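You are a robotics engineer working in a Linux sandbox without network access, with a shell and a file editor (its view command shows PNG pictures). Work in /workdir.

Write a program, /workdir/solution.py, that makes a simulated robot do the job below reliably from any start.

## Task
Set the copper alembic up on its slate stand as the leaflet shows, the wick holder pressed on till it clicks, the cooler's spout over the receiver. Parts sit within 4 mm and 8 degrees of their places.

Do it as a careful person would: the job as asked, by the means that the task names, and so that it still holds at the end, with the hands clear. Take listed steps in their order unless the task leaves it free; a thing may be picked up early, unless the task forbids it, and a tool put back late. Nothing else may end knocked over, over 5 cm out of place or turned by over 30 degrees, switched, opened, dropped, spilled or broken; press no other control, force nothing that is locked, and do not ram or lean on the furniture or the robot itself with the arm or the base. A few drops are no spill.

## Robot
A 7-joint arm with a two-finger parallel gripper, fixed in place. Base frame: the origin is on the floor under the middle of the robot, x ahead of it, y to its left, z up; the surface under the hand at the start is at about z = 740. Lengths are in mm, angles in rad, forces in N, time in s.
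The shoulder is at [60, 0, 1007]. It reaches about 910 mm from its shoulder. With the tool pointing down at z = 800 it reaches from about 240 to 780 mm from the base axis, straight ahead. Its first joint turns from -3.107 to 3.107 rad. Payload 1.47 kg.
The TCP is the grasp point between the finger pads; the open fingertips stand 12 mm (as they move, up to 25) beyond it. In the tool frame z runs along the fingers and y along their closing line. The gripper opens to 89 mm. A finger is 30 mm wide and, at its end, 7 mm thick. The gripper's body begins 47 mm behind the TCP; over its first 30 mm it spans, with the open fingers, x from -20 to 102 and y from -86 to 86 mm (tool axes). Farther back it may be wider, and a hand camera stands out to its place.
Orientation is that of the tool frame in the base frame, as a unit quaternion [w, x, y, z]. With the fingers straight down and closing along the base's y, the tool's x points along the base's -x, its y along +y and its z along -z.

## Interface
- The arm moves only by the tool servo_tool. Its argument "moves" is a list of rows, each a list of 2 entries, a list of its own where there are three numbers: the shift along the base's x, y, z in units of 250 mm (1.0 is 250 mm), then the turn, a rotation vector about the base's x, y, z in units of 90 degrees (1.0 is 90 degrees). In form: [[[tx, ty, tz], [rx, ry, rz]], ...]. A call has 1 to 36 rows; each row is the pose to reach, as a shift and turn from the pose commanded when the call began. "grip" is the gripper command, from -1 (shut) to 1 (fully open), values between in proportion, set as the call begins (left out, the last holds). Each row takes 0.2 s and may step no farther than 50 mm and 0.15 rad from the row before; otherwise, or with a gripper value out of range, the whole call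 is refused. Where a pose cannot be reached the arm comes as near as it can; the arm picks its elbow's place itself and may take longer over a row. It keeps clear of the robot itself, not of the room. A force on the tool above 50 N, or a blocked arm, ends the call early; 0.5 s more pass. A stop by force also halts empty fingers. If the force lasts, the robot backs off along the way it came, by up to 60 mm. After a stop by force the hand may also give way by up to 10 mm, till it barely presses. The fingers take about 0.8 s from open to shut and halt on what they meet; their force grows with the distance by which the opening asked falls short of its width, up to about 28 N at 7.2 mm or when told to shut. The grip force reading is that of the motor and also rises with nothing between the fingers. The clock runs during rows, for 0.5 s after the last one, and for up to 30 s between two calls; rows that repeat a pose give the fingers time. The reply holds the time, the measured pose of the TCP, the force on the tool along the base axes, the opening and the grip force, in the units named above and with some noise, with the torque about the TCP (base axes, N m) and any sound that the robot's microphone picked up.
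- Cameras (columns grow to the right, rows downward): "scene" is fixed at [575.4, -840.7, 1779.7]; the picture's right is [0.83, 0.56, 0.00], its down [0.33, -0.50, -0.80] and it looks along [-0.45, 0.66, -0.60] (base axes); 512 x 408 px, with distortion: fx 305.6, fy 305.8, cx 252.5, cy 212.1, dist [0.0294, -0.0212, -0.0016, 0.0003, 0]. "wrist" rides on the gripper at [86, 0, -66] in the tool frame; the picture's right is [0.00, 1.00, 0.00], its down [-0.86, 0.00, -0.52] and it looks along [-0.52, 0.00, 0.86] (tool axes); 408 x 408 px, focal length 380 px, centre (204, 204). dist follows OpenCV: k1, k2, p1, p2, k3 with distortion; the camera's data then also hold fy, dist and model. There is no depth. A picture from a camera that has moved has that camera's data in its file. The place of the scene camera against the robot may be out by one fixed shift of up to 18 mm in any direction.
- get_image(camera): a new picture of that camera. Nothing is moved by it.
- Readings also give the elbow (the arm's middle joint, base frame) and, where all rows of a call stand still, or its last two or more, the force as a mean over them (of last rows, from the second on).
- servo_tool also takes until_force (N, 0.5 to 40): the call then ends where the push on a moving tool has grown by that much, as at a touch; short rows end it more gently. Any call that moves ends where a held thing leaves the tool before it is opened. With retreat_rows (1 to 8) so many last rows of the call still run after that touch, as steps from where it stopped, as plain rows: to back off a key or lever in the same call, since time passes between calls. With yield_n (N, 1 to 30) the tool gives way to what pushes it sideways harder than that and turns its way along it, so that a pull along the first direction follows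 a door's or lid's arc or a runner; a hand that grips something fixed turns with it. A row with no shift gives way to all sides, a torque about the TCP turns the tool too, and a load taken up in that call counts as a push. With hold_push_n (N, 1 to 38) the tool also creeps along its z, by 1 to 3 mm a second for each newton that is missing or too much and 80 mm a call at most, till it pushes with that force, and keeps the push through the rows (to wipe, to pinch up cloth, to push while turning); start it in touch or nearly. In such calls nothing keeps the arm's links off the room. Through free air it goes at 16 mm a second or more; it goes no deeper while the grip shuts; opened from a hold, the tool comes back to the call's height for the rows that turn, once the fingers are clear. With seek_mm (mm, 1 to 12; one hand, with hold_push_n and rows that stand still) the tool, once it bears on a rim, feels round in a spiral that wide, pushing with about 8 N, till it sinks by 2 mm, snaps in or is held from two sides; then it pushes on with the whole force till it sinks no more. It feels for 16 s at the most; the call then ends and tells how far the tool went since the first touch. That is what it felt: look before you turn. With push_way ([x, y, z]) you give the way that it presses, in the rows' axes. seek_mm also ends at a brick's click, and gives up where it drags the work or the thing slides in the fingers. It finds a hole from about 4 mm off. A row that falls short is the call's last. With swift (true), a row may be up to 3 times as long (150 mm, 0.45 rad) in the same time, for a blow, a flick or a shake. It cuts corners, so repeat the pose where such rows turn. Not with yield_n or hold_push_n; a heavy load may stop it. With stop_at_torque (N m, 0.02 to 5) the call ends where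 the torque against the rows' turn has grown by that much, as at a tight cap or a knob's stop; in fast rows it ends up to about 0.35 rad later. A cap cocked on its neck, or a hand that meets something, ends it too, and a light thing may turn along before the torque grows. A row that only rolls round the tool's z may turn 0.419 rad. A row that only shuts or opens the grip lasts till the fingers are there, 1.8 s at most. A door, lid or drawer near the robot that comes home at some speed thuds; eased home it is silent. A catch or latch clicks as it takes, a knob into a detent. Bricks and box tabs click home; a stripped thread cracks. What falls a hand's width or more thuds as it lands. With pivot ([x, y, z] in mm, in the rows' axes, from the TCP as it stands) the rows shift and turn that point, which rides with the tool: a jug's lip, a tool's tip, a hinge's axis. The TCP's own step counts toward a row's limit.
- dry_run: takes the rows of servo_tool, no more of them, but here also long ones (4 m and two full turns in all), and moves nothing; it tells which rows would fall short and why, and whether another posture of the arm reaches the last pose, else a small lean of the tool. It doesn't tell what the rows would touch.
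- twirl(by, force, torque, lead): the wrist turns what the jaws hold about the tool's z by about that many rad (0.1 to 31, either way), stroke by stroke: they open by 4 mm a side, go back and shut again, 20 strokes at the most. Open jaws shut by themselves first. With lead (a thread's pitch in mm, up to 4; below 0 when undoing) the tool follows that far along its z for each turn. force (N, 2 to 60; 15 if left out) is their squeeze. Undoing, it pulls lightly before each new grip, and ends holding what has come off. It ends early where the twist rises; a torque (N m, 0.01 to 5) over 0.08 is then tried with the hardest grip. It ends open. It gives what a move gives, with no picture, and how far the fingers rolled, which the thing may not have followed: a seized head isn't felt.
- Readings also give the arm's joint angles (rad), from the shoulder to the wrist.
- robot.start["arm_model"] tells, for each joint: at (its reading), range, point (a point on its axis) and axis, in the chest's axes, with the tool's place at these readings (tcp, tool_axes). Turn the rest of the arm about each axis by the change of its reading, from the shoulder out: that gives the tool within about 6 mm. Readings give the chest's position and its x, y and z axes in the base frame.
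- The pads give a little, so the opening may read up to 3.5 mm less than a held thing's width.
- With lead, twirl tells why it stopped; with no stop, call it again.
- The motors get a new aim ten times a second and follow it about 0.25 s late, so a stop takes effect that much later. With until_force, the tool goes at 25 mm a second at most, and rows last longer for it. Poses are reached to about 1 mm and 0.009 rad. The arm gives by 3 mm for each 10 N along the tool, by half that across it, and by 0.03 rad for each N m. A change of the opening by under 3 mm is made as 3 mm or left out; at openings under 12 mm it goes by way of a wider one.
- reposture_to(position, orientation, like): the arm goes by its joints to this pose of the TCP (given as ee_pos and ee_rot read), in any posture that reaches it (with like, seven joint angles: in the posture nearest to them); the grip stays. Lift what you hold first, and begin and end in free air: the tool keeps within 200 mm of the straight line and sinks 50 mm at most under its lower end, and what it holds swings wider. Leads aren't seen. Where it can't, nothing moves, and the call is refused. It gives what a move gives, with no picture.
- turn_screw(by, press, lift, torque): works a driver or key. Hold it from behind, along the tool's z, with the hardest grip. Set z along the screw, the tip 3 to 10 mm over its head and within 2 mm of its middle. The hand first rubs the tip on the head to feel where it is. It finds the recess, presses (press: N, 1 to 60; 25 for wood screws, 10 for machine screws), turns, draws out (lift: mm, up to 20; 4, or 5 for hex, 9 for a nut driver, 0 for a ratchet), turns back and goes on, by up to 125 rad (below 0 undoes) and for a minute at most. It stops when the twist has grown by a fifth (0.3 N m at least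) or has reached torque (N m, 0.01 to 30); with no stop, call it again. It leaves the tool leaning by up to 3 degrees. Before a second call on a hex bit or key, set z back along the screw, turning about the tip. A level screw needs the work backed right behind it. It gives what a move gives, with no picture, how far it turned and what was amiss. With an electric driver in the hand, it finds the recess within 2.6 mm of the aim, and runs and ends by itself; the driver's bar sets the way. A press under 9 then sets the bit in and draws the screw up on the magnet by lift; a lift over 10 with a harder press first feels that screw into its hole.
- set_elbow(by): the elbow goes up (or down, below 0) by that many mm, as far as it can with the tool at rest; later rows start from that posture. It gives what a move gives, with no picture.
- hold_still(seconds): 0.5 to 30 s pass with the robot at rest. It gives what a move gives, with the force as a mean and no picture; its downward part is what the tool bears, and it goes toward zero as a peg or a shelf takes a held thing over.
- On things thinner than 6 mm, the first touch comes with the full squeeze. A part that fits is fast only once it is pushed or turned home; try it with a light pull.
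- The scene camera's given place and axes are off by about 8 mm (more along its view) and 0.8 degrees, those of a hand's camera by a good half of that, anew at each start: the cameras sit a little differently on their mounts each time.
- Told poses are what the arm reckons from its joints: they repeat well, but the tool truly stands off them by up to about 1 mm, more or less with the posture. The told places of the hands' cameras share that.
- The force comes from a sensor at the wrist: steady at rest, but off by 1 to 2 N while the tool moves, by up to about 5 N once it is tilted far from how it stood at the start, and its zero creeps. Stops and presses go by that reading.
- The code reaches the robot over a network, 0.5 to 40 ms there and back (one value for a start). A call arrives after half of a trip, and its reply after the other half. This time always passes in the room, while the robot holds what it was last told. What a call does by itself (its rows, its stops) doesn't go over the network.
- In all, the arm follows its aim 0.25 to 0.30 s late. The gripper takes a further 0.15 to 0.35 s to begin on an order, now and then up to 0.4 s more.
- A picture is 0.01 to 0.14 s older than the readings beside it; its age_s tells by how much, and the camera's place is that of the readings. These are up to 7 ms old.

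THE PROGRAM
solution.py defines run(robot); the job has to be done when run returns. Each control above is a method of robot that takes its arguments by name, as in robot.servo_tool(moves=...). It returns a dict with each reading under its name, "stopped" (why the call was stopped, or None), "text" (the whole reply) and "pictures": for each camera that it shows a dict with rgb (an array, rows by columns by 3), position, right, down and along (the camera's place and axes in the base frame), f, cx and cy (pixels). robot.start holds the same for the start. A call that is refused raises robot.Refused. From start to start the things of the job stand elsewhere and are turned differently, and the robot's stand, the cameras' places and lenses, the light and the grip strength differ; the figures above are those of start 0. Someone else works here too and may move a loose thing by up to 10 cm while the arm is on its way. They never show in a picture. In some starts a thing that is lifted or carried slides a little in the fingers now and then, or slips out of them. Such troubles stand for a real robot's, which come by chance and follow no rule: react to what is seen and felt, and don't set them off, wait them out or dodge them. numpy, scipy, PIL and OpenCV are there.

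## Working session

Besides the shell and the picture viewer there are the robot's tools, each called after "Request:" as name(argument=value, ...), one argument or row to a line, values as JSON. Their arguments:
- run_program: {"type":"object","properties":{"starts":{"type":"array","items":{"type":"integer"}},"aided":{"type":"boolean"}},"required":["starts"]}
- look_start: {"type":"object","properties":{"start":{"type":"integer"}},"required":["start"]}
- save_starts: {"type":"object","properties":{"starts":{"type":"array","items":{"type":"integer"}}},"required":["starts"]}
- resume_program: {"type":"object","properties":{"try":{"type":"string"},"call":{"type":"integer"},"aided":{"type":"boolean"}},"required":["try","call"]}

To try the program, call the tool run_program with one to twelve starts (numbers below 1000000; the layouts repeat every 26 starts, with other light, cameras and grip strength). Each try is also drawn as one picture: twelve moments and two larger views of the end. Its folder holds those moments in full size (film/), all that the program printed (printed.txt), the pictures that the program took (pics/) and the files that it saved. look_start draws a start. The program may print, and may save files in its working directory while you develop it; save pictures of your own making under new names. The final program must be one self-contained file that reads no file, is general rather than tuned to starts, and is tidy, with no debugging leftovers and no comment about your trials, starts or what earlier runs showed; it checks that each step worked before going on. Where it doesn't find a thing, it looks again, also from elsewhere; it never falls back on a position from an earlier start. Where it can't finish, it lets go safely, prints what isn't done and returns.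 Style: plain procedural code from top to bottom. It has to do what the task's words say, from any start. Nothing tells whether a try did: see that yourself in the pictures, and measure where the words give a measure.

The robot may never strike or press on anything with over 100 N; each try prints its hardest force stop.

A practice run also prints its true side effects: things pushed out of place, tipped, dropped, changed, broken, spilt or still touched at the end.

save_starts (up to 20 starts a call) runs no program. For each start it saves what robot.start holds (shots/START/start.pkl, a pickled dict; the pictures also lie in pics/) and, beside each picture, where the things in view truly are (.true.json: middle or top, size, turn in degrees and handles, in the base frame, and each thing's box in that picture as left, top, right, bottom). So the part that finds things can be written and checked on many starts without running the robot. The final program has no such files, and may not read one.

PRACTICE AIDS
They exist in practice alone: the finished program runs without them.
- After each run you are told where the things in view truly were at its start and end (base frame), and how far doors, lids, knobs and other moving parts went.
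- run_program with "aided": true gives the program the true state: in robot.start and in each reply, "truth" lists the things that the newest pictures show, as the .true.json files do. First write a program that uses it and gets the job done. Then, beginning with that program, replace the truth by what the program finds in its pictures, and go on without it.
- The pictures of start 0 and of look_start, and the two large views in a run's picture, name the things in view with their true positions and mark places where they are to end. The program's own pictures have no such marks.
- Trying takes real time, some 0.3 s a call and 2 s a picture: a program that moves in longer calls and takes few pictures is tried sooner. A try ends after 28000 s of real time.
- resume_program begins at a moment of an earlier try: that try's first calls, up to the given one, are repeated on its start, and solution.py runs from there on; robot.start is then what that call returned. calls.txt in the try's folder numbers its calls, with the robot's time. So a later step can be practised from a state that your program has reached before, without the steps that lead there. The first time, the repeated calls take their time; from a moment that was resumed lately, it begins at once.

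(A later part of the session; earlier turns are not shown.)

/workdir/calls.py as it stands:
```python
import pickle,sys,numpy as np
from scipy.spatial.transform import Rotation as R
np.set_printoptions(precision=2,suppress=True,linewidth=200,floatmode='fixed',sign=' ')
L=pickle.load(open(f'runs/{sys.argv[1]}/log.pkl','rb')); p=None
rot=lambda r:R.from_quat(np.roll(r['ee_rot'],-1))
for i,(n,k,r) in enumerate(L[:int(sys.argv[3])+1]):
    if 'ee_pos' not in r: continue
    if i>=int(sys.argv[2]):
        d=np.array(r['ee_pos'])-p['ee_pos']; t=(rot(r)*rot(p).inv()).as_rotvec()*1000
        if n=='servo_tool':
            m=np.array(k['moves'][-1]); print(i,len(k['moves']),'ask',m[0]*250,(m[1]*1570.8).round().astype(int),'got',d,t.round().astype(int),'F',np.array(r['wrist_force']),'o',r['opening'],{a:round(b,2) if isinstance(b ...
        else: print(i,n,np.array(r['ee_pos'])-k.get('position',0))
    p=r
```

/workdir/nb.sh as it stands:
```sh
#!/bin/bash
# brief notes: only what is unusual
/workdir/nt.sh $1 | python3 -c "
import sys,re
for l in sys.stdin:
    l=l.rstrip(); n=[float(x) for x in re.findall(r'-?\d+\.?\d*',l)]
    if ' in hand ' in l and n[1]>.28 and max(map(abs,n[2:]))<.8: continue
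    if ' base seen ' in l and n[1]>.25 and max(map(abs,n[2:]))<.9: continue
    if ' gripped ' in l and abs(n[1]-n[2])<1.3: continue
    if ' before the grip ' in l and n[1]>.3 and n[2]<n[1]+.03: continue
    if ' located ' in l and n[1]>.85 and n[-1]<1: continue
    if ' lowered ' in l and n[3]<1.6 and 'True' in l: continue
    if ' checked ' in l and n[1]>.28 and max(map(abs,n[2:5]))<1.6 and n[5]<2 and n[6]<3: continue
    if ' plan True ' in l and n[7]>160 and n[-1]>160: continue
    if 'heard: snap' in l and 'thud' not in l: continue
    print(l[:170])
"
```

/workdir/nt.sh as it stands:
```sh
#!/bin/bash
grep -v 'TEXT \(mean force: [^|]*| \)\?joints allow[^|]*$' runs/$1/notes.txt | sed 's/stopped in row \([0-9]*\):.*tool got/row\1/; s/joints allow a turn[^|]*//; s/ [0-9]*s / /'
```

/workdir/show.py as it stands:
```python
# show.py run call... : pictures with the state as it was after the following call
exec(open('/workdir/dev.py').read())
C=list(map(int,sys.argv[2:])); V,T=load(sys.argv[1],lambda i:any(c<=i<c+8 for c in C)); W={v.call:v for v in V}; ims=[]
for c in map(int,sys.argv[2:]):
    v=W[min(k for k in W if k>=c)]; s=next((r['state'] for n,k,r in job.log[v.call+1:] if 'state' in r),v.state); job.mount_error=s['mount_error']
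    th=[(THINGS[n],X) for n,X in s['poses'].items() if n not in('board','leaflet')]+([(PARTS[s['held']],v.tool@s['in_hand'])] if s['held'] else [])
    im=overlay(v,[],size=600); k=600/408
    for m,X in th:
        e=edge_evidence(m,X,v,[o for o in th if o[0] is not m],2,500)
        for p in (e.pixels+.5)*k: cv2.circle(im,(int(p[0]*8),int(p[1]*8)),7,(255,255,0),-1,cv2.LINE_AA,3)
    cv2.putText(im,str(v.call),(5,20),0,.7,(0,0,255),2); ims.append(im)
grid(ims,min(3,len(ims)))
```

Request:
run_program(
  starts=[42,43,44,45,46,48,49,53,55,57,60,61],
)

```text
start 42: the program ran to its end; ended at 574 s after 379 calls; force stops 0; side effects: none; picture: runs/036_start42/film.png
truly, at the start (base frame, mm): glass spirit burner middle [397.0, 270.0, 768.0], turned 122.0 degrees; slotted iron stove middle [281.0, 662.0, 779.0], turned -134.0 degrees; round copper boiler middle [232.0, 518.0, 793.0], turned -45.0 degrees; copper herb column middle [467.0, 517.0, 781.0], turned -108.0 degrees; packed herb insert middle [314.0, 455.0, 778.0], turned 11.0 degrees; copper onion dome middle [166.0, 446.0, 785.0], turned 65.0 degrees; blue banded receiver middle [562.0, 50.0, 777.0], turned 46.0 degrees; spouted copper cooler middle [645.0, 161.0, 789.0], turned 0.0 degrees; copper cooling coil middle [727.0, 70.0, 796.0], turned -109.0 degrees; swan neck pipe middle [544.0, 410.0, 817.0], turned -45.0 degrees; brass wick holder middle [383.0, 495.0, 763.0], turned -8.0 degrees; slate alembic stand middle [474.0, 347.0, 801.0], turned -45.0 degrees
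truly, at the end (base frame, mm): slotted iron stove middle [414.0, 406.0, 802.0], turned -179.0 degrees; round copper boiler middle [413.0, 406.0, 869.0], turned -75.0 degrees; copper herb column middle [414.0, 405.0, 929.0], turned -122.0 degrees; copper onion dome middle [414.0, 406.0, 982.0], turned 36.0 degrees; blue banded receiver middle [549.0, 272.0, 795.0], turned 76.0 degrees; spouted copper cooler middle [517.0, 305.0, 874.0], turned -45.0 degrees; copper cooling coil middle [505.0, 316.0, 893.0], turned -33.0 degrees; swan neck pipe middle [459.0, 361.0, 994.0], turned -45.0 degrees
The alembic is set up.

start 43: the program ran to its end; ended at 818 s after 548 calls; force stops 0; side effects: none; picture: runs/036_start43/film.png
truly, at the start (base frame, mm): glass spirit burner middle [377.0, 318.0, 768.0], turned -87.0 degrees; slotted iron stove middle [381.0, 593.0, 784.0], turned -126.0 degrees; round copper boiler middle [191.0, 545.0, 793.0], turned -63.0 degrees; copper herb column middle [314.0, 530.0, 781.0], turned 37.0 degrees; packed herb insert middle [273.0, 594.0, 778.0], turned 113.0 degrees; copper onion dome middle [327.0, 699.0, 785.0], turned 109.0 degrees; blue banded receiver middle [618.0, 197.0, 777.0], turned 89.0 degrees; spouted copper cooler middle [713.0, 302.0, 789.0], turned -94.0 degrees; copper cooling coil middle [736.0, 97.0, 764.0], turned -44.0 degrees; swan neck pipe middle [544.0, 481.0, 817.0], turned -45.0 degrees; brass wick holder middle [518.0, 168.0, 763.0], turned 50.0 degrees
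truly, at the end (base frame, mm): slotted iron stove middle [413.0, 477.0, 802.0], turned -126.0 degrees; round copper boiler middle [413.0, 477.0, 869.0], turned -96.0 degrees; copper herb column middle [413.0, 478.0, 929.0], turned 22.0 degrees; copper onion dome middle [413.0, 477.0, 982.0], turned 92.0 degrees; blue banded receiver middle [548.0, 344.0, 795.0], turned 138.0 degrees; spouted copper cooler middle [516.0, 376.0, 874.0], turned -45.0 degrees; copper cooling coil middle [505.0, 386.0, 893.0], turned -61.0 degrees; swan neck pipe middle [459.0, 432.0, 994.0], turned -45.0 degrees
Trouble: the pipe didn't go into its place.
The alembic is set up.

start 44: the program ran to its end; ended at 617 s after 393 calls; force stops 0; side effects: none; picture: runs/036_start44/film.png
truly, at the start (base frame, mm): glass spirit burner middle [312.0, 280.0, 764.0], turned -52.0 degrees; slotted iron stove middle [116.0, 499.0, 784.0], turned 79.0 degrees; round copper boiler middle [211.0, 440.0, 793.0], turned -44.0 degrees; copper herb column middle [323.0, 209.0, 763.0], turned 141.0 degrees; packed herb insert middle [396.0, 594.0, 778.0], turned 80.0 degrees; copper onion dome middle [217.0, 575.0, 785.0], turned 134.0 degrees; blue banded receiver middle [469.0, 204.0, 777.0], turned -9.0 degrees; spouted copper cooler middle [631.0, 248.0, 789.0], turned -132.0 degrees; copper cooling coil middle [692.0, 115.0, 792.0], turned 41.0 degrees; swan neck pipe middle [509.0, 445.0, 817.0], turned -45.0 degrees; slate alembic stand middle [438.0, 382.0, 801.0], turned -45.0 degrees; alembic parts board middle [431.0, 375.0, 789.0], turned -45.0 degrees
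truly, at the end (base frame, mm): slotted iron stove middle [378.0, 442.0, 802.0], turned 49.0 degrees; round copper boiler middle [378.0, 442.0, 869.0], turned -59.0 degrees; copper herb column middle [378.0, 443.0, 929.0], turned 63.0 degrees; copper onion dome middle [377.0, 443.0, 982.0], turned 119.0 degrees; blue banded receiver middle [513.0, 308.0, 795.0], turned -9.0 degrees; spouted copper cooler middle [481.0, 340.0, 874.0], turned -45.0 degrees; copper cooling coil middle [471.0, 351.0, 893.0], turned 71.0 degrees; swan neck pipe middle [424.0, 397.0, 994.0], turned -44.0 degrees
The alembic is set up.

start 45: the program ran to its end; ended at 722 s after 460 calls; force stops 0; side effects: none; picture: runs/036_start45/film.png
truly, at the start (base frame, mm): glass spirit burner middle [119.0, 565.0, 768.0], turned 99.0 degrees; slotted iron stove middle [226.0, 516.0, 784.0], turned -45.0 degrees; round copper boiler middle [204.0, 634.0, 793.0], turned -19.0 degrees; copper herb column middle [306.0, 588.0, 781.0], turned 145.0 degrees; packed herb insert middle [254.0, 399.0, 771.0], turned -13.0 degrees; copper onion dome middle [292.0, 766.0, 785.0], turned 73.0 degrees; blue banded receiver middle [557.0, 133.0, 777.0], turned 112.0 degrees; spouted copper cooler middle [640.0, 353.0, 789.0], turned -75.0 degrees; copper cooling coil middle [639.0, 207.0, 804.0], turned -11.0 degrees; swan neck pipe middle [509.0, 516.0, 817.0], turned -45.0 degrees; brass wick holder middle [352.0, 409.0, 763.0], turned -16.0 degrees
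truly, at the end (base frame, mm): slotted iron stove middle [378.0, 513.0, 802.0], turned -60.0 degrees; round copper boiler middle [378.0, 513.0, 869.0], turned -34.0 degrees; copper herb column middle [379.0, 513.0, 929.0], turned 130.0 degrees; copper onion dome middle [379.0, 513.0, 982.0], turned 58.0 degrees; blue banded receiver middle [513.0, 379.0, 795.0], turned -129.0 degrees; spouted copper cooler middle [481.0, 411.0, 874.0], turned -45.0 degrees; copper cooling coil middle [471.0, 422.0, 893.0], turned 150.0 degrees; swan neck pipe middle [425.0, 467.0, 994.0], turned -45.0 degrees
Trouble: the coil slipped out of the fingers.
The alembic is set up.

start 46: the program ran to its end; ended at 626 s after 404 calls; force stops 0; side effects: none; picture: runs/036_start46/film.png
truly, at the start (base frame, mm): glass spirit burner middle [375.0, 273.0, 768.0], turned -100.0 degrees; round copper boiler middle [218.0, 583.0, 784.0], turned 49.0 degrees; copper herb column middle [177.0, 442.0, 781.0], turned 160.0 degrees; packed herb insert middle [421.0, 506.0, 778.0], turned -45.0 degrees; copper onion dome middle [389.0, 605.0, 785.0], turned 170.0 degrees; blue banded receiver middle [562.0, 73.0, 777.0], turned -112.0 degrees; spouted copper cooler middle [779.0, 216.0, 789.0], turned -17.0 degrees; copper cooling coil middle [808.0, 37.0, 764.0], turned -134.0 degrees; swan neck pipe middle [580.0, 375.0, 817.0], turned -45.0 degrees
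truly, at the end (base frame, mm): slotted iron stove middle [449.0, 371.0, 802.0], turned -37.0 degrees; round copper boiler middle [448.0, 370.0, 869.0], turned -96.0 degrees; copper herb column middle [448.0, 371.0, 929.0], turned 129.0 degrees; copper onion dome middle [449.0, 370.0, 982.0], turned 155.0 degrees; blue banded receiver middle [584.0, 237.0, 795.0], turned 23.0 degrees; spouted copper cooler middle [552.0, 269.0, 874.0], turned -45.0 degrees; copper cooling coil middle [541.0, 280.0, 893.0], turned 139.0 degrees; swan neck pipe middle [495.0, 325.0, 994.0], turned -45.0 degrees
The alembic is set up.

start 48: the program ran to its end; ended at 611 s after 382 calls; force stops 0; side effects: none; picture: runs/036_start48/film.png
truly, at the start (base frame, mm): glass spirit burner middle [426.0, 507.0, 768.0], turned -17.0 degrees; slotted iron stove middle [344.0, 422.0, 784.0], turned -134.0 degrees; round copper boiler middle [289.0, 605.0, 787.0], turned -142.0 degrees; copper herb column middle [487.0, 552.0, 781.0], turned -114.0 degrees; packed herb insert middle [547.0, 245.0, 778.0], turned -106.0 degrees; copper onion dome middle [425.0, 658.0, 785.0], turned -157.0 degrees; blue banded receiver middle [609.0, 147.0, 777.0], turned 111.0 degrees; spouted copper cooler middle [793.0, 257.0, 789.0], turned 54.0 degrees; copper cooling coil middle [718.0, 72.0, 804.0], turned -125.0 degrees; swan neck pipe middle [650.0, 446.0, 817.0], turned -45.0 degrees; brass wick holder middle [235.0, 544.0, 751.0], turned -112.0 degrees
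truly, at the end (base frame, mm): slotted iron stove middle [520.0, 442.0, 802.0], turned -149.0 degrees; round copper boiler middle [520.0, 441.0, 869.0], turned 127.0 degrees; copper herb column middle [520.0, 441.0, 929.0], turned -129.0 degrees; copper onion dome middle [520.0, 441.0, 982.0], turned -173.0 degrees; blue banded receiver middle [654.0, 308.0, 795.0], turned -159.0 degrees; spouted copper cooler middle [622.0, 339.0, 874.0], turned -45.0 degrees; copper cooling coil middle [612.0, 350.0, 893.0], turned -95.0 degrees; swan neck pipe middle [566.0, 395.0, 994.0], turned -45.0 degrees
The alembic is set up.

start 49: the program ran to its end; ended at 608 s after 386 calls; force stops 0; side effects: none; picture: runs/036_start49/film.png
truly, at the start (base frame, mm): glass spirit burner middle [403.0, 258.0, 763.0], turned 111.0 degrees; slotted iron stove middle [363.0, 352.0, 784.0], turned -104.0 degrees; round copper boiler middle [288.0, 457.0, 793.0], turned -19.0 degrees; copper herb column middle [466.0, 494.0, 781.0], turned 50.0 degrees; packed herb insert middle [488.0, 613.0, 771.0], turned -70.0 degrees; copper onion dome middle [367.0, 573.0, 785.0], turned -1.0 degrees; blue banded receiver middle [658.0, -51.0, 757.0], turned 132.0 degrees; spouted copper cooler middle [794.0, 147.0, 789.0], turned 18.0 degrees; copper cooling coil middle [760.0, 28.0, 804.0], turned -70.0 degrees; swan neck pipe middle [650.0, 375.0, 817.0], turned -45.0 degrees; brass wick holder middle [393.0, 480.0, 763.0], turned -114.0 degrees
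truly, at the end (base frame, mm): slotted iron stove middle [520.0, 372.0, 802.0], turned -104.0 degrees; round copper boiler middle [519.0, 371.0, 869.0], turned -38.0 degrees; copper herb column middle [519.0, 371.0, 929.0], turned 34.0 degrees; copper onion dome middle [519.0, 372.0, 982.0], turned -31.0 degrees; blue banded receiver middle [653.0, 237.0, 795.0], turned 32.0 degrees; spouted copper cooler middle [623.0, 269.0, 874.0], turned -45.0 degrees; copper cooling coil middle [612.0, 281.0, 893.0], turned -41.0 degrees; swan neck pipe middle [566.0, 327.0, 994.0], turned -45.0 degrees
The alembic is set up.

start 53: the program ran to its end; ended at 649 s after 422 calls; force stops 0; side effects: none; picture: runs/036_start53/film.png
truly, at the start (base frame, mm): glass spirit burner middle [539.0, 202.0, 768.0], turned 60.0 degrees; slotted iron stove middle [467.0, 272.0, 784.0], turned 21.0 degrees; round copper boiler middle [286.0, 554.0, 793.0], turned 133.0 degrees; copper herb column middle [399.0, 478.0, 781.0], turned -45.0 degrees; packed herb insert middle [296.0, 446.0, 778.0], turned 55.0 degrees; copper onion dome middle [337.0, 741.0, 762.0], turned -130.0 degrees; blue banded receiver middle [687.0, 135.0, 777.0], turned 158.0 degrees; spouted copper cooler middle [774.0, 214.0, 789.0], turned -32.0 degrees; copper cooling coil middle [755.0, 105.0, 804.0], turned -133.0 degrees; swan neck pipe middle [615.0, 410.0, 817.0], turned -45.0 degrees; brass wick holder middle [422.0, 565.0, 763.0], turned -155.0 degrees; slate alembic stand middle [544.0, 347.0, 801.0], turned -45.0 degrees; alembic parts board middle [537.0, 340.0, 789.0], turned -45.0 degrees
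truly, at the end (base frame, mm): slotted iron stove middle [484.0, 407.0, 802.0], turned 21.0 degrees; round copper boiler middle [484.0, 407.0, 869.0], turned 103.0 degrees; copper herb column middle [484.0, 407.0, 929.0], turned -60.0 degrees; copper onion dome middle [484.0, 407.0, 982.0], turned 46.0 degrees; blue banded receiver middle [619.0, 273.0, 795.0], turned -127.0 degrees; spouted copper cooler middle [586.0, 305.0, 874.0], turned -45.0 degrees; copper cooling coil middle [576.0, 315.0, 893.0], turned -118.0 degrees; swan neck pipe middle [530.0, 361.0, 994.0], turned -45.0 degrees
The alembic is set up.

start 55: the program ran to its end; ended at 569 s after 376 calls; force stops 0; side effects: none; picture: runs/036_start55/film.png
truly, at the start (base frame, mm): glass spirit burner middle [483.0, 183.0, 768.0], turned -4.0 degrees; slotted iron stove middle [368.0, 453.0, 784.0], turned -44.0 degrees; round copper boiler middle [267.0, 482.0, 793.0], turned -45.0 degrees; copper herb column middle [189.0, 392.0, 774.0], turned 162.0 degrees; packed herb insert middle [456.0, 516.0, 778.0], turned 13.0 degrees; copper onion dome middle [396.0, 602.0, 785.0], turned -93.0 degrees; blue banded receiver middle [667.0, 190.0, 777.0], turned 11.0 degrees; spouted copper cooler middle [401.0, 244.0, 789.0], turned 53.0 degrees; copper cooling coil middle [651.0, 19.0, 804.0], turned -128.0 degrees; swan neck pipe middle [580.0, 375.0, 817.0], turned -45.0 degrees; slate alembic stand middle [509.0, 311.0, 801.0], turned -45.0 degrees; alembic parts board middle [502.0, 304.0, 789.0], turned -45.0 degrees
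truly, at the end (base frame, mm): slotted iron stove middle [449.0, 371.0, 802.0], turned -44.0 degrees; round copper boiler middle [448.0, 371.0, 869.0], turned -60.0 degrees; copper herb column middle [448.0, 372.0, 929.0], turned 166.0 degrees; copper onion dome middle [448.0, 373.0, 982.0], turned -108.0 degrees; blue banded receiver middle [583.0, 237.0, 795.0], turned 86.0 degrees; spouted copper cooler middle [551.0, 269.0, 874.0], turned -45.0 degrees; copper cooling coil middle [541.0, 280.0, 893.0], turned -97.0 degrees; swan neck pipe middle [495.0, 326.0, 994.0], turned -45.0 degrees
The alembic is set up.

start 57: the program ran to its end; ended at 642 s after 415 calls; force stops 0; side effects: none; picture: runs/036_start57/film.png
truly, at the start (base frame, mm): glass spirit burner middle [549.0, 367.0, 768.0], turned -158.0 degrees; slotted iron stove middle [333.0, 583.0, 784.0], turned -36.0 degrees; round copper boiler middle [86.0, 561.0, 793.0], turned -95.0 degrees; copper herb column middle [286.0, 724.0, 764.0], turned -39.0 degrees; packed herb insert middle [319.0, 247.0, 778.0], turned -179.0 degrees; copper onion dome middle [187.0, 635.0, 785.0], turned -91.0 degrees; blue banded receiver middle [381.0, 161.0, 777.0], turned -50.0 degrees; spouted copper cooler middle [584.0, 271.0, 789.0], turned -45.0 degrees; copper cooling coil middle [605.0, 152.0, 804.0], turned 147.0 degrees; swan neck pipe middle [438.0, 445.0, 817.0], turned -45.0 degrees; brass wick holder middle [397.0, 534.0, 763.0], turned -119.0 degrees
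truly, at the end (base frame, mm): slotted iron stove middle [307.0, 442.0, 802.0], turned -36.0 degrees; round copper boiler middle [307.0, 443.0, 869.0], turned -126.0 degrees; copper herb column middle [307.0, 443.0, 929.0], turned 54.0 degrees; copper onion dome middle [307.0, 443.0, 982.0], turned -106.0 degrees; blue banded receiver middle [442.0, 307.0, 795.0], turned 130.0 degrees; spouted copper cooler middle [411.0, 340.0, 874.0], turned -45.0 degrees; copper cooling coil middle [400.0, 350.0, 893.0], turned 177.0 degrees; swan neck pipe middle [354.0, 397.0, 994.0], turned -45.0 degrees
The alembic is set up.

start 60: the program ran to its end; ended at 681 s after 437 calls; force stops 0; side effects: none; picture: runs/036_start60/film.png
truly, at the start (base frame, mm): glass spirit burner middle [354.0, 298.0, 768.0], turned -108.0 degrees; slotted iron stove middle [172.0, 448.0, 784.0], turned 169.0 degrees; round copper boiler middle [139.0, 596.0, 793.0], turned 70.0 degrees; copper herb column middle [250.0, 532.0, 781.0], turned -33.0 degrees; packed herb insert middle [375.0, 608.0, 778.0], turned 168.0 degrees; copper onion dome middle [308.0, 654.0, 785.0], turned -143.0 degrees; blue banded receiver middle [496.0, 187.0, 777.0], turned 67.0 degrees; spouted copper cooler middle [657.0, 299.0, 789.0], turned -50.0 degrees; copper cooling coil middle [642.0, 84.0, 764.0], turned -141.0 degrees; swan neck pipe middle [474.0, 481.0, 817.0], turned -45.0 degrees; brass wick holder middle [276.0, 380.0, 763.0], turned -150.0 degrees
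truly, at the end (base frame, mm): slotted iron stove middle [343.0, 477.0, 802.0], turned 154.0 degrees; round copper boiler middle [342.0, 477.0, 869.0], turned 55.0 degrees; copper herb column middle [343.0, 477.0, 929.0], turned -48.0 degrees; copper onion dome middle [343.0, 478.0, 982.0], turned -162.0 degrees; blue banded receiver middle [477.0, 343.0, 795.0], turned -173.0 degrees; spouted copper cooler middle [446.0, 375.0, 874.0], turned -45.0 degrees; copper cooling coil middle [436.0, 387.0, 893.0], turned -16.0 degrees; swan neck pipe middle [390.0, 433.0, 994.0], turned -45.0 degrees
Trouble: the dome slipped out of the fingers.
The alembic is set up.

start 61: the program ran to its end; ended at 569 s after 365 calls; force stops 0; side effects: none; picture: runs/036_start61/film.png
truly, at the start (base frame, mm): glass spirit burner middle [439.0, 243.0, 768.0], turned 75.0 degrees; slotted iron stove middle [333.0, 373.0, 784.0], turned 110.0 degrees; round copper boiler middle [398.0, 552.0, 793.0], turned -71.0 degrees; copper herb column middle [541.0, 203.0, 781.0], turned 83.0 degrees; packed herb insert middle [579.0, 490.0, 778.0], turned -155.0 degrees; copper onion dome middle [254.0, 428.0, 785.0], turned -58.0 degrees; blue banded receiver middle [672.0, 85.0, 777.0], turned -145.0 degrees; spouted copper cooler middle [816.0, 209.0, 789.0], turned -110.0 degrees; copper cooling coil middle [767.0, 87.0, 804.0], turned -135.0 degrees; swan neck pipe middle [650.0, 375.0, 817.0], turned -45.0 degrees; brass wick holder middle [427.0, 439.0, 763.0], turned -180.0 degrees; slate alembic stand middle [580.0, 311.0, 801.0], turned -45.0 degrees; alembic parts board middle [573.0, 304.0, 789.0], turned -45.0 degrees
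truly, at the end (base frame, mm): slotted iron stove middle [519.0, 371.0, 802.0], turned 110.0 degrees; round copper boiler middle [519.0, 370.0, 869.0], turned -85.0 degrees; copper herb column middle [519.0, 370.0, 929.0], turned 97.0 degrees; copper onion dome middle [520.0, 370.0, 982.0], turned -92.0 degrees; blue banded receiver middle [655.0, 237.0, 795.0], turned -55.0 degrees; spouted copper cooler middle [622.0, 269.0, 874.0], turned -45.0 degrees; copper cooling coil middle [612.0, 280.0, 893.0], turned -120.0 degrees; swan neck pipe middle [566.0, 325.0, 994.0], turned -45.0 degrees
The alembic is set up.
```

```bash
cd /workdir; cp solution.py v/sol_036.py; ./nt.sh 036_start43 | sed -n '/coil checked/,$p' | sed 's/\[burner wick.*coil\]//' | cut -c1-150 | head -70
```

```text
365 coil checked 0.41 [-0.08 -0.02 -0.41] 0.30 0
371 pipe located 1.01 <[544.7 481.3 755.8] t0.5>
371 pipe plan True 0.09 9.6 17 <[547.5 477.3 865.8] t179.5> <[5.2 0.00 109.9] t180.0>
375 pipe before the grip 0.43 0.41 <[544.8 481.5 755.5] t0.5>
378 pipe gripped 10.1 9.6 [-0.40 -0.80 -0.20]
380 pipe in hand 0.40 [0.56 0.62 2.82] [-0.25 0.26 -0.03]
385 pipe in hand 0.37 [0.01 0.01 0.02] [0.02 -0.00 0.01]
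385 pipe base seen 0.42 [0.59 0.08 -0.00]
389 pipe lowered True [-0.19 -0.04 9.6] [-0.50 -0.80 0.40] [-0.50 -0.70 -0.60]
390 pipe bore [-0.19 -0.04 9.5] [0.12 -0.07 -0.39] [-1.00 -1.40 4.20]
394 pipe in hand 0.37 [0.17 -0.16 0.02] [-0.00 0.05 0.03]
394 pipe base seen 0.40 [0.52 -0.02 -0.00]
398 pipe lowered True [0.24 0.53 9.6] [-0.30 -0.80 0.30] [-0.30 -0.90 -0.50]
399 pipe bore [0.24 0.53 9.5] [0.08 -0.11 0.20] [-0.80 -1.40 3.90]
403 pipe in hand 0.37 [0.50 -0.03 0.07] [-0.05 0.15 0.07]
403 pipe base seen 0.41 [0.48 0.23 -0.00]
407 pipe lowered True [-0.80 -0.09 9.3] [-0.70 -1.10 0.30] [-0.60 -0.90 -0.70]
408 pipe bore [-0.60 -0.09 9.3] [0.09 -0.12 0.13] [-1.10 -1.20 2.90]
412 pipe in hand 0.35 [0.06 0.08 0.03] [-0.06 0.01 0.02]
412 pipe base seen 0.39 [0.71 0.65 -0.00]
416 pipe lowered True [0.82 -0.70 9.6] [-0.20 -1.40 0.50] [0.00 -1.10 -0.80]
417 pipe bore [0.82 -0.90 9.6] [0.11 0.38 0.11] [-0.30 -1.80 3.30]
421 pipe in hand 0.38 [0.02 0.28 -0.03] [-0.21 0.00 0.06]
421 pipe base seen 0.42 [0.83 0.81 0.00]
425 pipe lowered True [0.29 -0.09 9.3] [0.50 -1.30 0.60] [-0.30 -1.00 -0.70]
426 pipe bore [0.19 -0.09 9.3] [0.38 -0.27 0.04] [0.10 -1.70 4.20]
430 pipe in hand 0.37 [0.21 -0.03 0.04] [-0.04 0.06 -0.04]
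430 pipe base seen 0.41 [-0.05 0.91 0.00]
434 pipe lowered True [-0.79 -0.07 9.0] [-0.10 -0.70 0.40] [-0.10 -0.70 0.10]
435 pipe bore [-0.69 0.13 9.0] [0.20 -0.24 -0.42] [-0.30 -1.00 4.20]
438 TROUBLE the pipe didn't go into its place
443 pipe in hand 0.39 [-0.20 -0.60 -0.00] [0.08 -0.07 -0.07]
446 pipe lowered True [0.38 -0.61 8.9] [0.30 -0.80 0.60] [-0.20 -0.90 -0.50]
449 pipe in hand 0.39 [0.05 0.59 0.02] [-0.27 0.01 0.21]
452 pipe lowered True [0.55 -0.48 8.8] [0.60 -0.70 0.40] [-0.30 -0.90 -0.40]
490 coil checked 0.42 [0.02 -0.02 -0.58] 0.43 0
495 receiver checked 0.38 [0.03 0.60 0.61] 0.33 0
499 dome checked 0.42 [0.67 -0.44 0.58] 0.09 0
499 surveyed  []
507 pipe located 0.97 <[543.9 482.2 754.2] t0.4>
507 pipe plan True 0.08 9.6 17 <[546.9 478.3 864.2] t179.6> <[5.2 0.00 109.9] t180.0>
511 pipe before the grip 0.43 0.43 <[544.0 482.3 753.9] t0.4>
514 pipe gripped 10.1 9.6 [-0.30 -1.00 0.40]
516 pipe in hand 0.39 [-0.20 -0.05 -0.04] [-0.16 -0.07 0.08]
521 pipe in hand 0.39 [-0.15 0.10 -0.01] [-0.04 -0.04 0.02]
521 pipe base seen 0.41 [-0.48 -0.02 0.00]
525 pipe lowered True [0.11 0.18 -1.42] [-0.40 -1.00 0.70] [-0.40 -0.90 -0.20]
533 pipe checked 0.41 [0.17 0.16 -0.84] 0.16 0.02
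537 pipe checked 0.40 [0.30 0.47 0.33] 0.37 0.20
544 receiver checked 0.40 [-0.12 0.36 0.31] 0.20 0
```

```bash
cd /workdir; for s in 42 44 45 46 48 49 53 55 57 60 61; do echo "== $s"; ./nb.sh 036_start$s | grep -v "pressed\|stand support\| located \| plan \|surveyed \[\] \[\]\|holder bore\|holder lowered" | cut -c1-120 | head -14; done
```

```text
== 42
110 stove before the grip 0.33 0.39 <[288.9 654.1 750.2] t19.0>
115 stove in hand 0.51 [1.56 -0.17 -1.47] [0.03 -0.38 -0.00]
122 stove lowered True [-0.11 0.48 2.45] [-0.50 -0.40 -2.70] [-0.40 -0.20 -2.50]
123 stove bore [0.09 0.48 2.35] [-0.16 -0.05 0.00] [-0.20 -0.50 -0.10]
178 column base seen 0.38 [0.95 -0.41 0.00]
259 narrow route 8.5
317 coil in hand 0.40 [7.3 -0.60 0.52] [0.43 3.89 0.08]
321 coil lowered True [-0.08 0.28 69.3] [0.00 0.20 -0.50] [-0.20 -0.20 -1.70]
322 coil bore [0.62 0.58 69.2] [-0.05 0.31 -0.02] [0.20 -0.10 2.40]
326 coil in hand 0.36 [-6.5 0.32 -2.21] [-0.09 -4.45 -0.01]
326 coil base seen 0.35 [-0.43 1.15 -0.00]
331 coil bore [0.27 -0.16 1.15] [0.16 0.02 0.05] [-1.00 -1.00 2.80]
371 pipe checked 0.38 [-0.28 -0.10 -1.79] 0.33 0.32
== 44
108 wick holder way out 45 0 -0.75 33.2 -0.75
203 column base seen 0.00 [0.00 0.00 0.00]
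208 column bore [0.50 -0.40 0.81] [0.33 0.05 -0.03] [-0.60 -1.40 3.90]
310 cooler gripped 56.1 58 [-0.50 -0.30 -0.40]
== 45
124 stove bore [-0.04 0.09 1.30] [-0.02 0.08 0.10] [0.70 0.20 0.60]
152 boiler bore [-0.32 -0.03 1.28] [-0.05 -0.07 0.00] [0.50 -0.10 2.10]
288 cooler gripped 56.0 58 [0.80 0.80 -0.90]
297 cooler lowered True [0.21 0.19 9.8] [0.40 0.10 -1.90] [0.90 0.00 -2.30]
298 cooler bore [0.31 0.39 -0.22] [-0.02 0.01 0.21] [-0.90 -0.80 3.40]
320 STOPPED reposture_to the held thing left the tool; the commanded pose is now the measured one
320 TEXT heard: thud | stopped: the held thing left the tool; the commanded pose is now the measured one
320 TROUBLE the coil slipped out of the fingers
360 surveyed [burner wick holder stove boiler column herb insert dome receiver cooler] []
378 coil lowered True [0.27 -0.49 2.38] [-0.60 1.80 -3.60] [-0.90 1.60 -5.2]
== 46
55 burner way out 45 0 1.50 33.8 1.50
122 stove bore [-0.10 0.30 0.94] [-0.19 0.14 0.06] [0.40 0.60 0.20]
145 boiler in hand 0.44 [0.98 0.04 0.94] [0.00 0.19 0.00]
148 boiler in hand 0.39 [7.6 -0.46 4.84] [0.09 6.2 0.09]
148 boiler base seen 0.00 [0.00 0.00 0.00]
152 boiler lowered True [-0.27 0.21 2.36] [0.50 0.50 -0.20] [0.00 0.10 -2.10]
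153 boiler bore [0.03 0.41 2.26] [0.03 0.02 0.05] [0.10 -0.50 2.60]
229 dome in hand 0.46 [0.81 -0.11 -0.39] [-0.06 0.50 -0.00]
280 cooler gripped 56.2 58 [-0.50 0.90 0.20]
284 cooler in hand 0.45 [0.21 -0.04 1.49] [-0.22 -0.05 0.24]
309 narrow route 4.34
315 REFUSED reposture_to it found no way there; nothing moved
317 REFUSED reposture_to it found no way there; nothing moved
319 REFUSED reposture_to it found no way there; nothing moved
== 48
156 boiler base seen 0.00 [0.00 0.00 0.00]
161 boiler bore [0.22 0.06 1.11] [-0.27 -0.47 -0.19] [0.00 0.20 0.60]
293 cooler gripped 56.5 58 [0.40 -0.90 0.40]
295 cooler in hand 0.40 [-0.21 -0.13 -0.03] [0.09 -0.11 -0.86]
== 49
63 REFUSED reposture_to it found no way there; nothing moved
73 burner bore [0.38 -0.07 0.94] [0.04 -0.29 -0.16] [0.50 0.00 2.70]
116 wick holder checked 0.45 [0.45 1.65 0.03] 0.26 0
163 boiler bore [-0.57 -0.31 1.53] [-0.03 0.14 -0.15] [0.60 0.20 -0.10]
216 herb insert base seen 0.00 [0.00 0.00 0.00]
271 narrow route 10.3
279 receiver bore [0.61 -0.01 0.78] [0.33 0.41 0.19] [-1.30 -1.30 4.70]
298 cooler gripped 56.0 58 [0.10 0.10 -0.30]
322 coil before the grip 0.36 0.40 <[759.8 26.7 753.5] t0.0>
345 narrow route 11.2
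347 narrow route 9.8
359 pipe base seen 0.41 [0.37 1.04 0.00]
== 53
225 REFUSED reposture_to it found no way there; nothing moved
== 55
128 stove bore [0.07 -0.10 0.98] [0.03 0.17 0.00] [0.00 0.70 0.30]
156 boiler bore [0.39 -0.11 0.94] [-0.06 0.13 0.00] [1.00 0.40 2.30]
177 column gripped 44.4 46 [0.20 0.00 0.50]
235 narrow route 11.9
== 57
128 stove bore [0.13 0.72 1.13] [-0.11 0.09 -0.10] [-0.30 0.60 0.30]
198 column before the grip 0.35 0.47 <[604.8 28.8 766.3] t92.3>
206 column searched <[604.8 28.7 765.6] t92.2>
330 cooler gripped 56.0 58 [-0.50 1.10 0.20]
362 coil in hand 0.42 [0.15 0.27 1.72] [-0.16 -0.19 0.00]
== 60
58 burner searched <[404.3 264.5 751.6] t0.0>
170 boiler bore [-0.24 -0.30 0.92] [-0.04 -0.08 -0.00] [0.20 -0.30 0.50]
252 STOPPED servo_tool stopped in row 6: the held thing left the tool; the commanded pose is now the measured one
252 TROUBLE the dome slipped out of the fingers
283 surveyed [burner wick holder stove boiler column herb insert] []
348 cooler gripped 56.0 58 [1.00 -0.30 0.60]
382 coil base seen 0.00 [0.00 0.00 0.00]
== 61
109 stove in hand 0.46 [1.11 -0.15 -1.24] [0.01 -0.75 0.00]
116 stove lowered True [-0.16 0.14 2.31] [0.50 -0.20 -1.80] [0.20 -0.20 -2.10]
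117 stove bore [-0.06 0.34 2.21] [-0.01 0.11 0.00] [0.20 -0.30 0.60]
145 boiler bore [0.20 -0.35 1.09] [0.11 0.09 0.15] [-0.10 -0.60 2.30]
186 narrow route 8.7
188 narrow route 9.6
276 cooler gripped 56.0 58 [0.60 -2.10 0.20]
326 narrow route 7.9
```

```bash
cd /workdir; OMP_NUM_THREADS=1 python3 show.py 036_start43 375 380 385 403 516 521; python3 calls.py 036_start43 375 381 | cut -c1-170
```

```text
376 3 ask [  0.30   0.32 -20.26] [ 0  0  2] got [  0.00  -0.20 -20.80] [ 0  0  0] F [-0.40 -0.80  0.10] o 26.9 {'until_force': 6} 
377 9 ask [  0.27   0.11 -35.00] [ 0  0  0] got [  0.50   0.40 -35.00] [ 0  0  0] F [-0.30 -0.80 -0.20] o 26.9 {'until_force': 6} 
378 1 ask [ 0.00  0.00  0.00] [ 0  0  0] got [ 0.00 -0.10  0.00] [ 0  0  0] F [-0.40 -0.80 -0.20] o 10.1 {'grip': -1.0} 
379 8 ask [  0.00   0.00  45.00] [ 0  0  0] got [-0.60  0.10 45.30] [ 0  0  0] F [-0.60 -0.80 -0.70] o 10.1 {} 
381 reposture_to [-0.31 -0.20  0.02]
```

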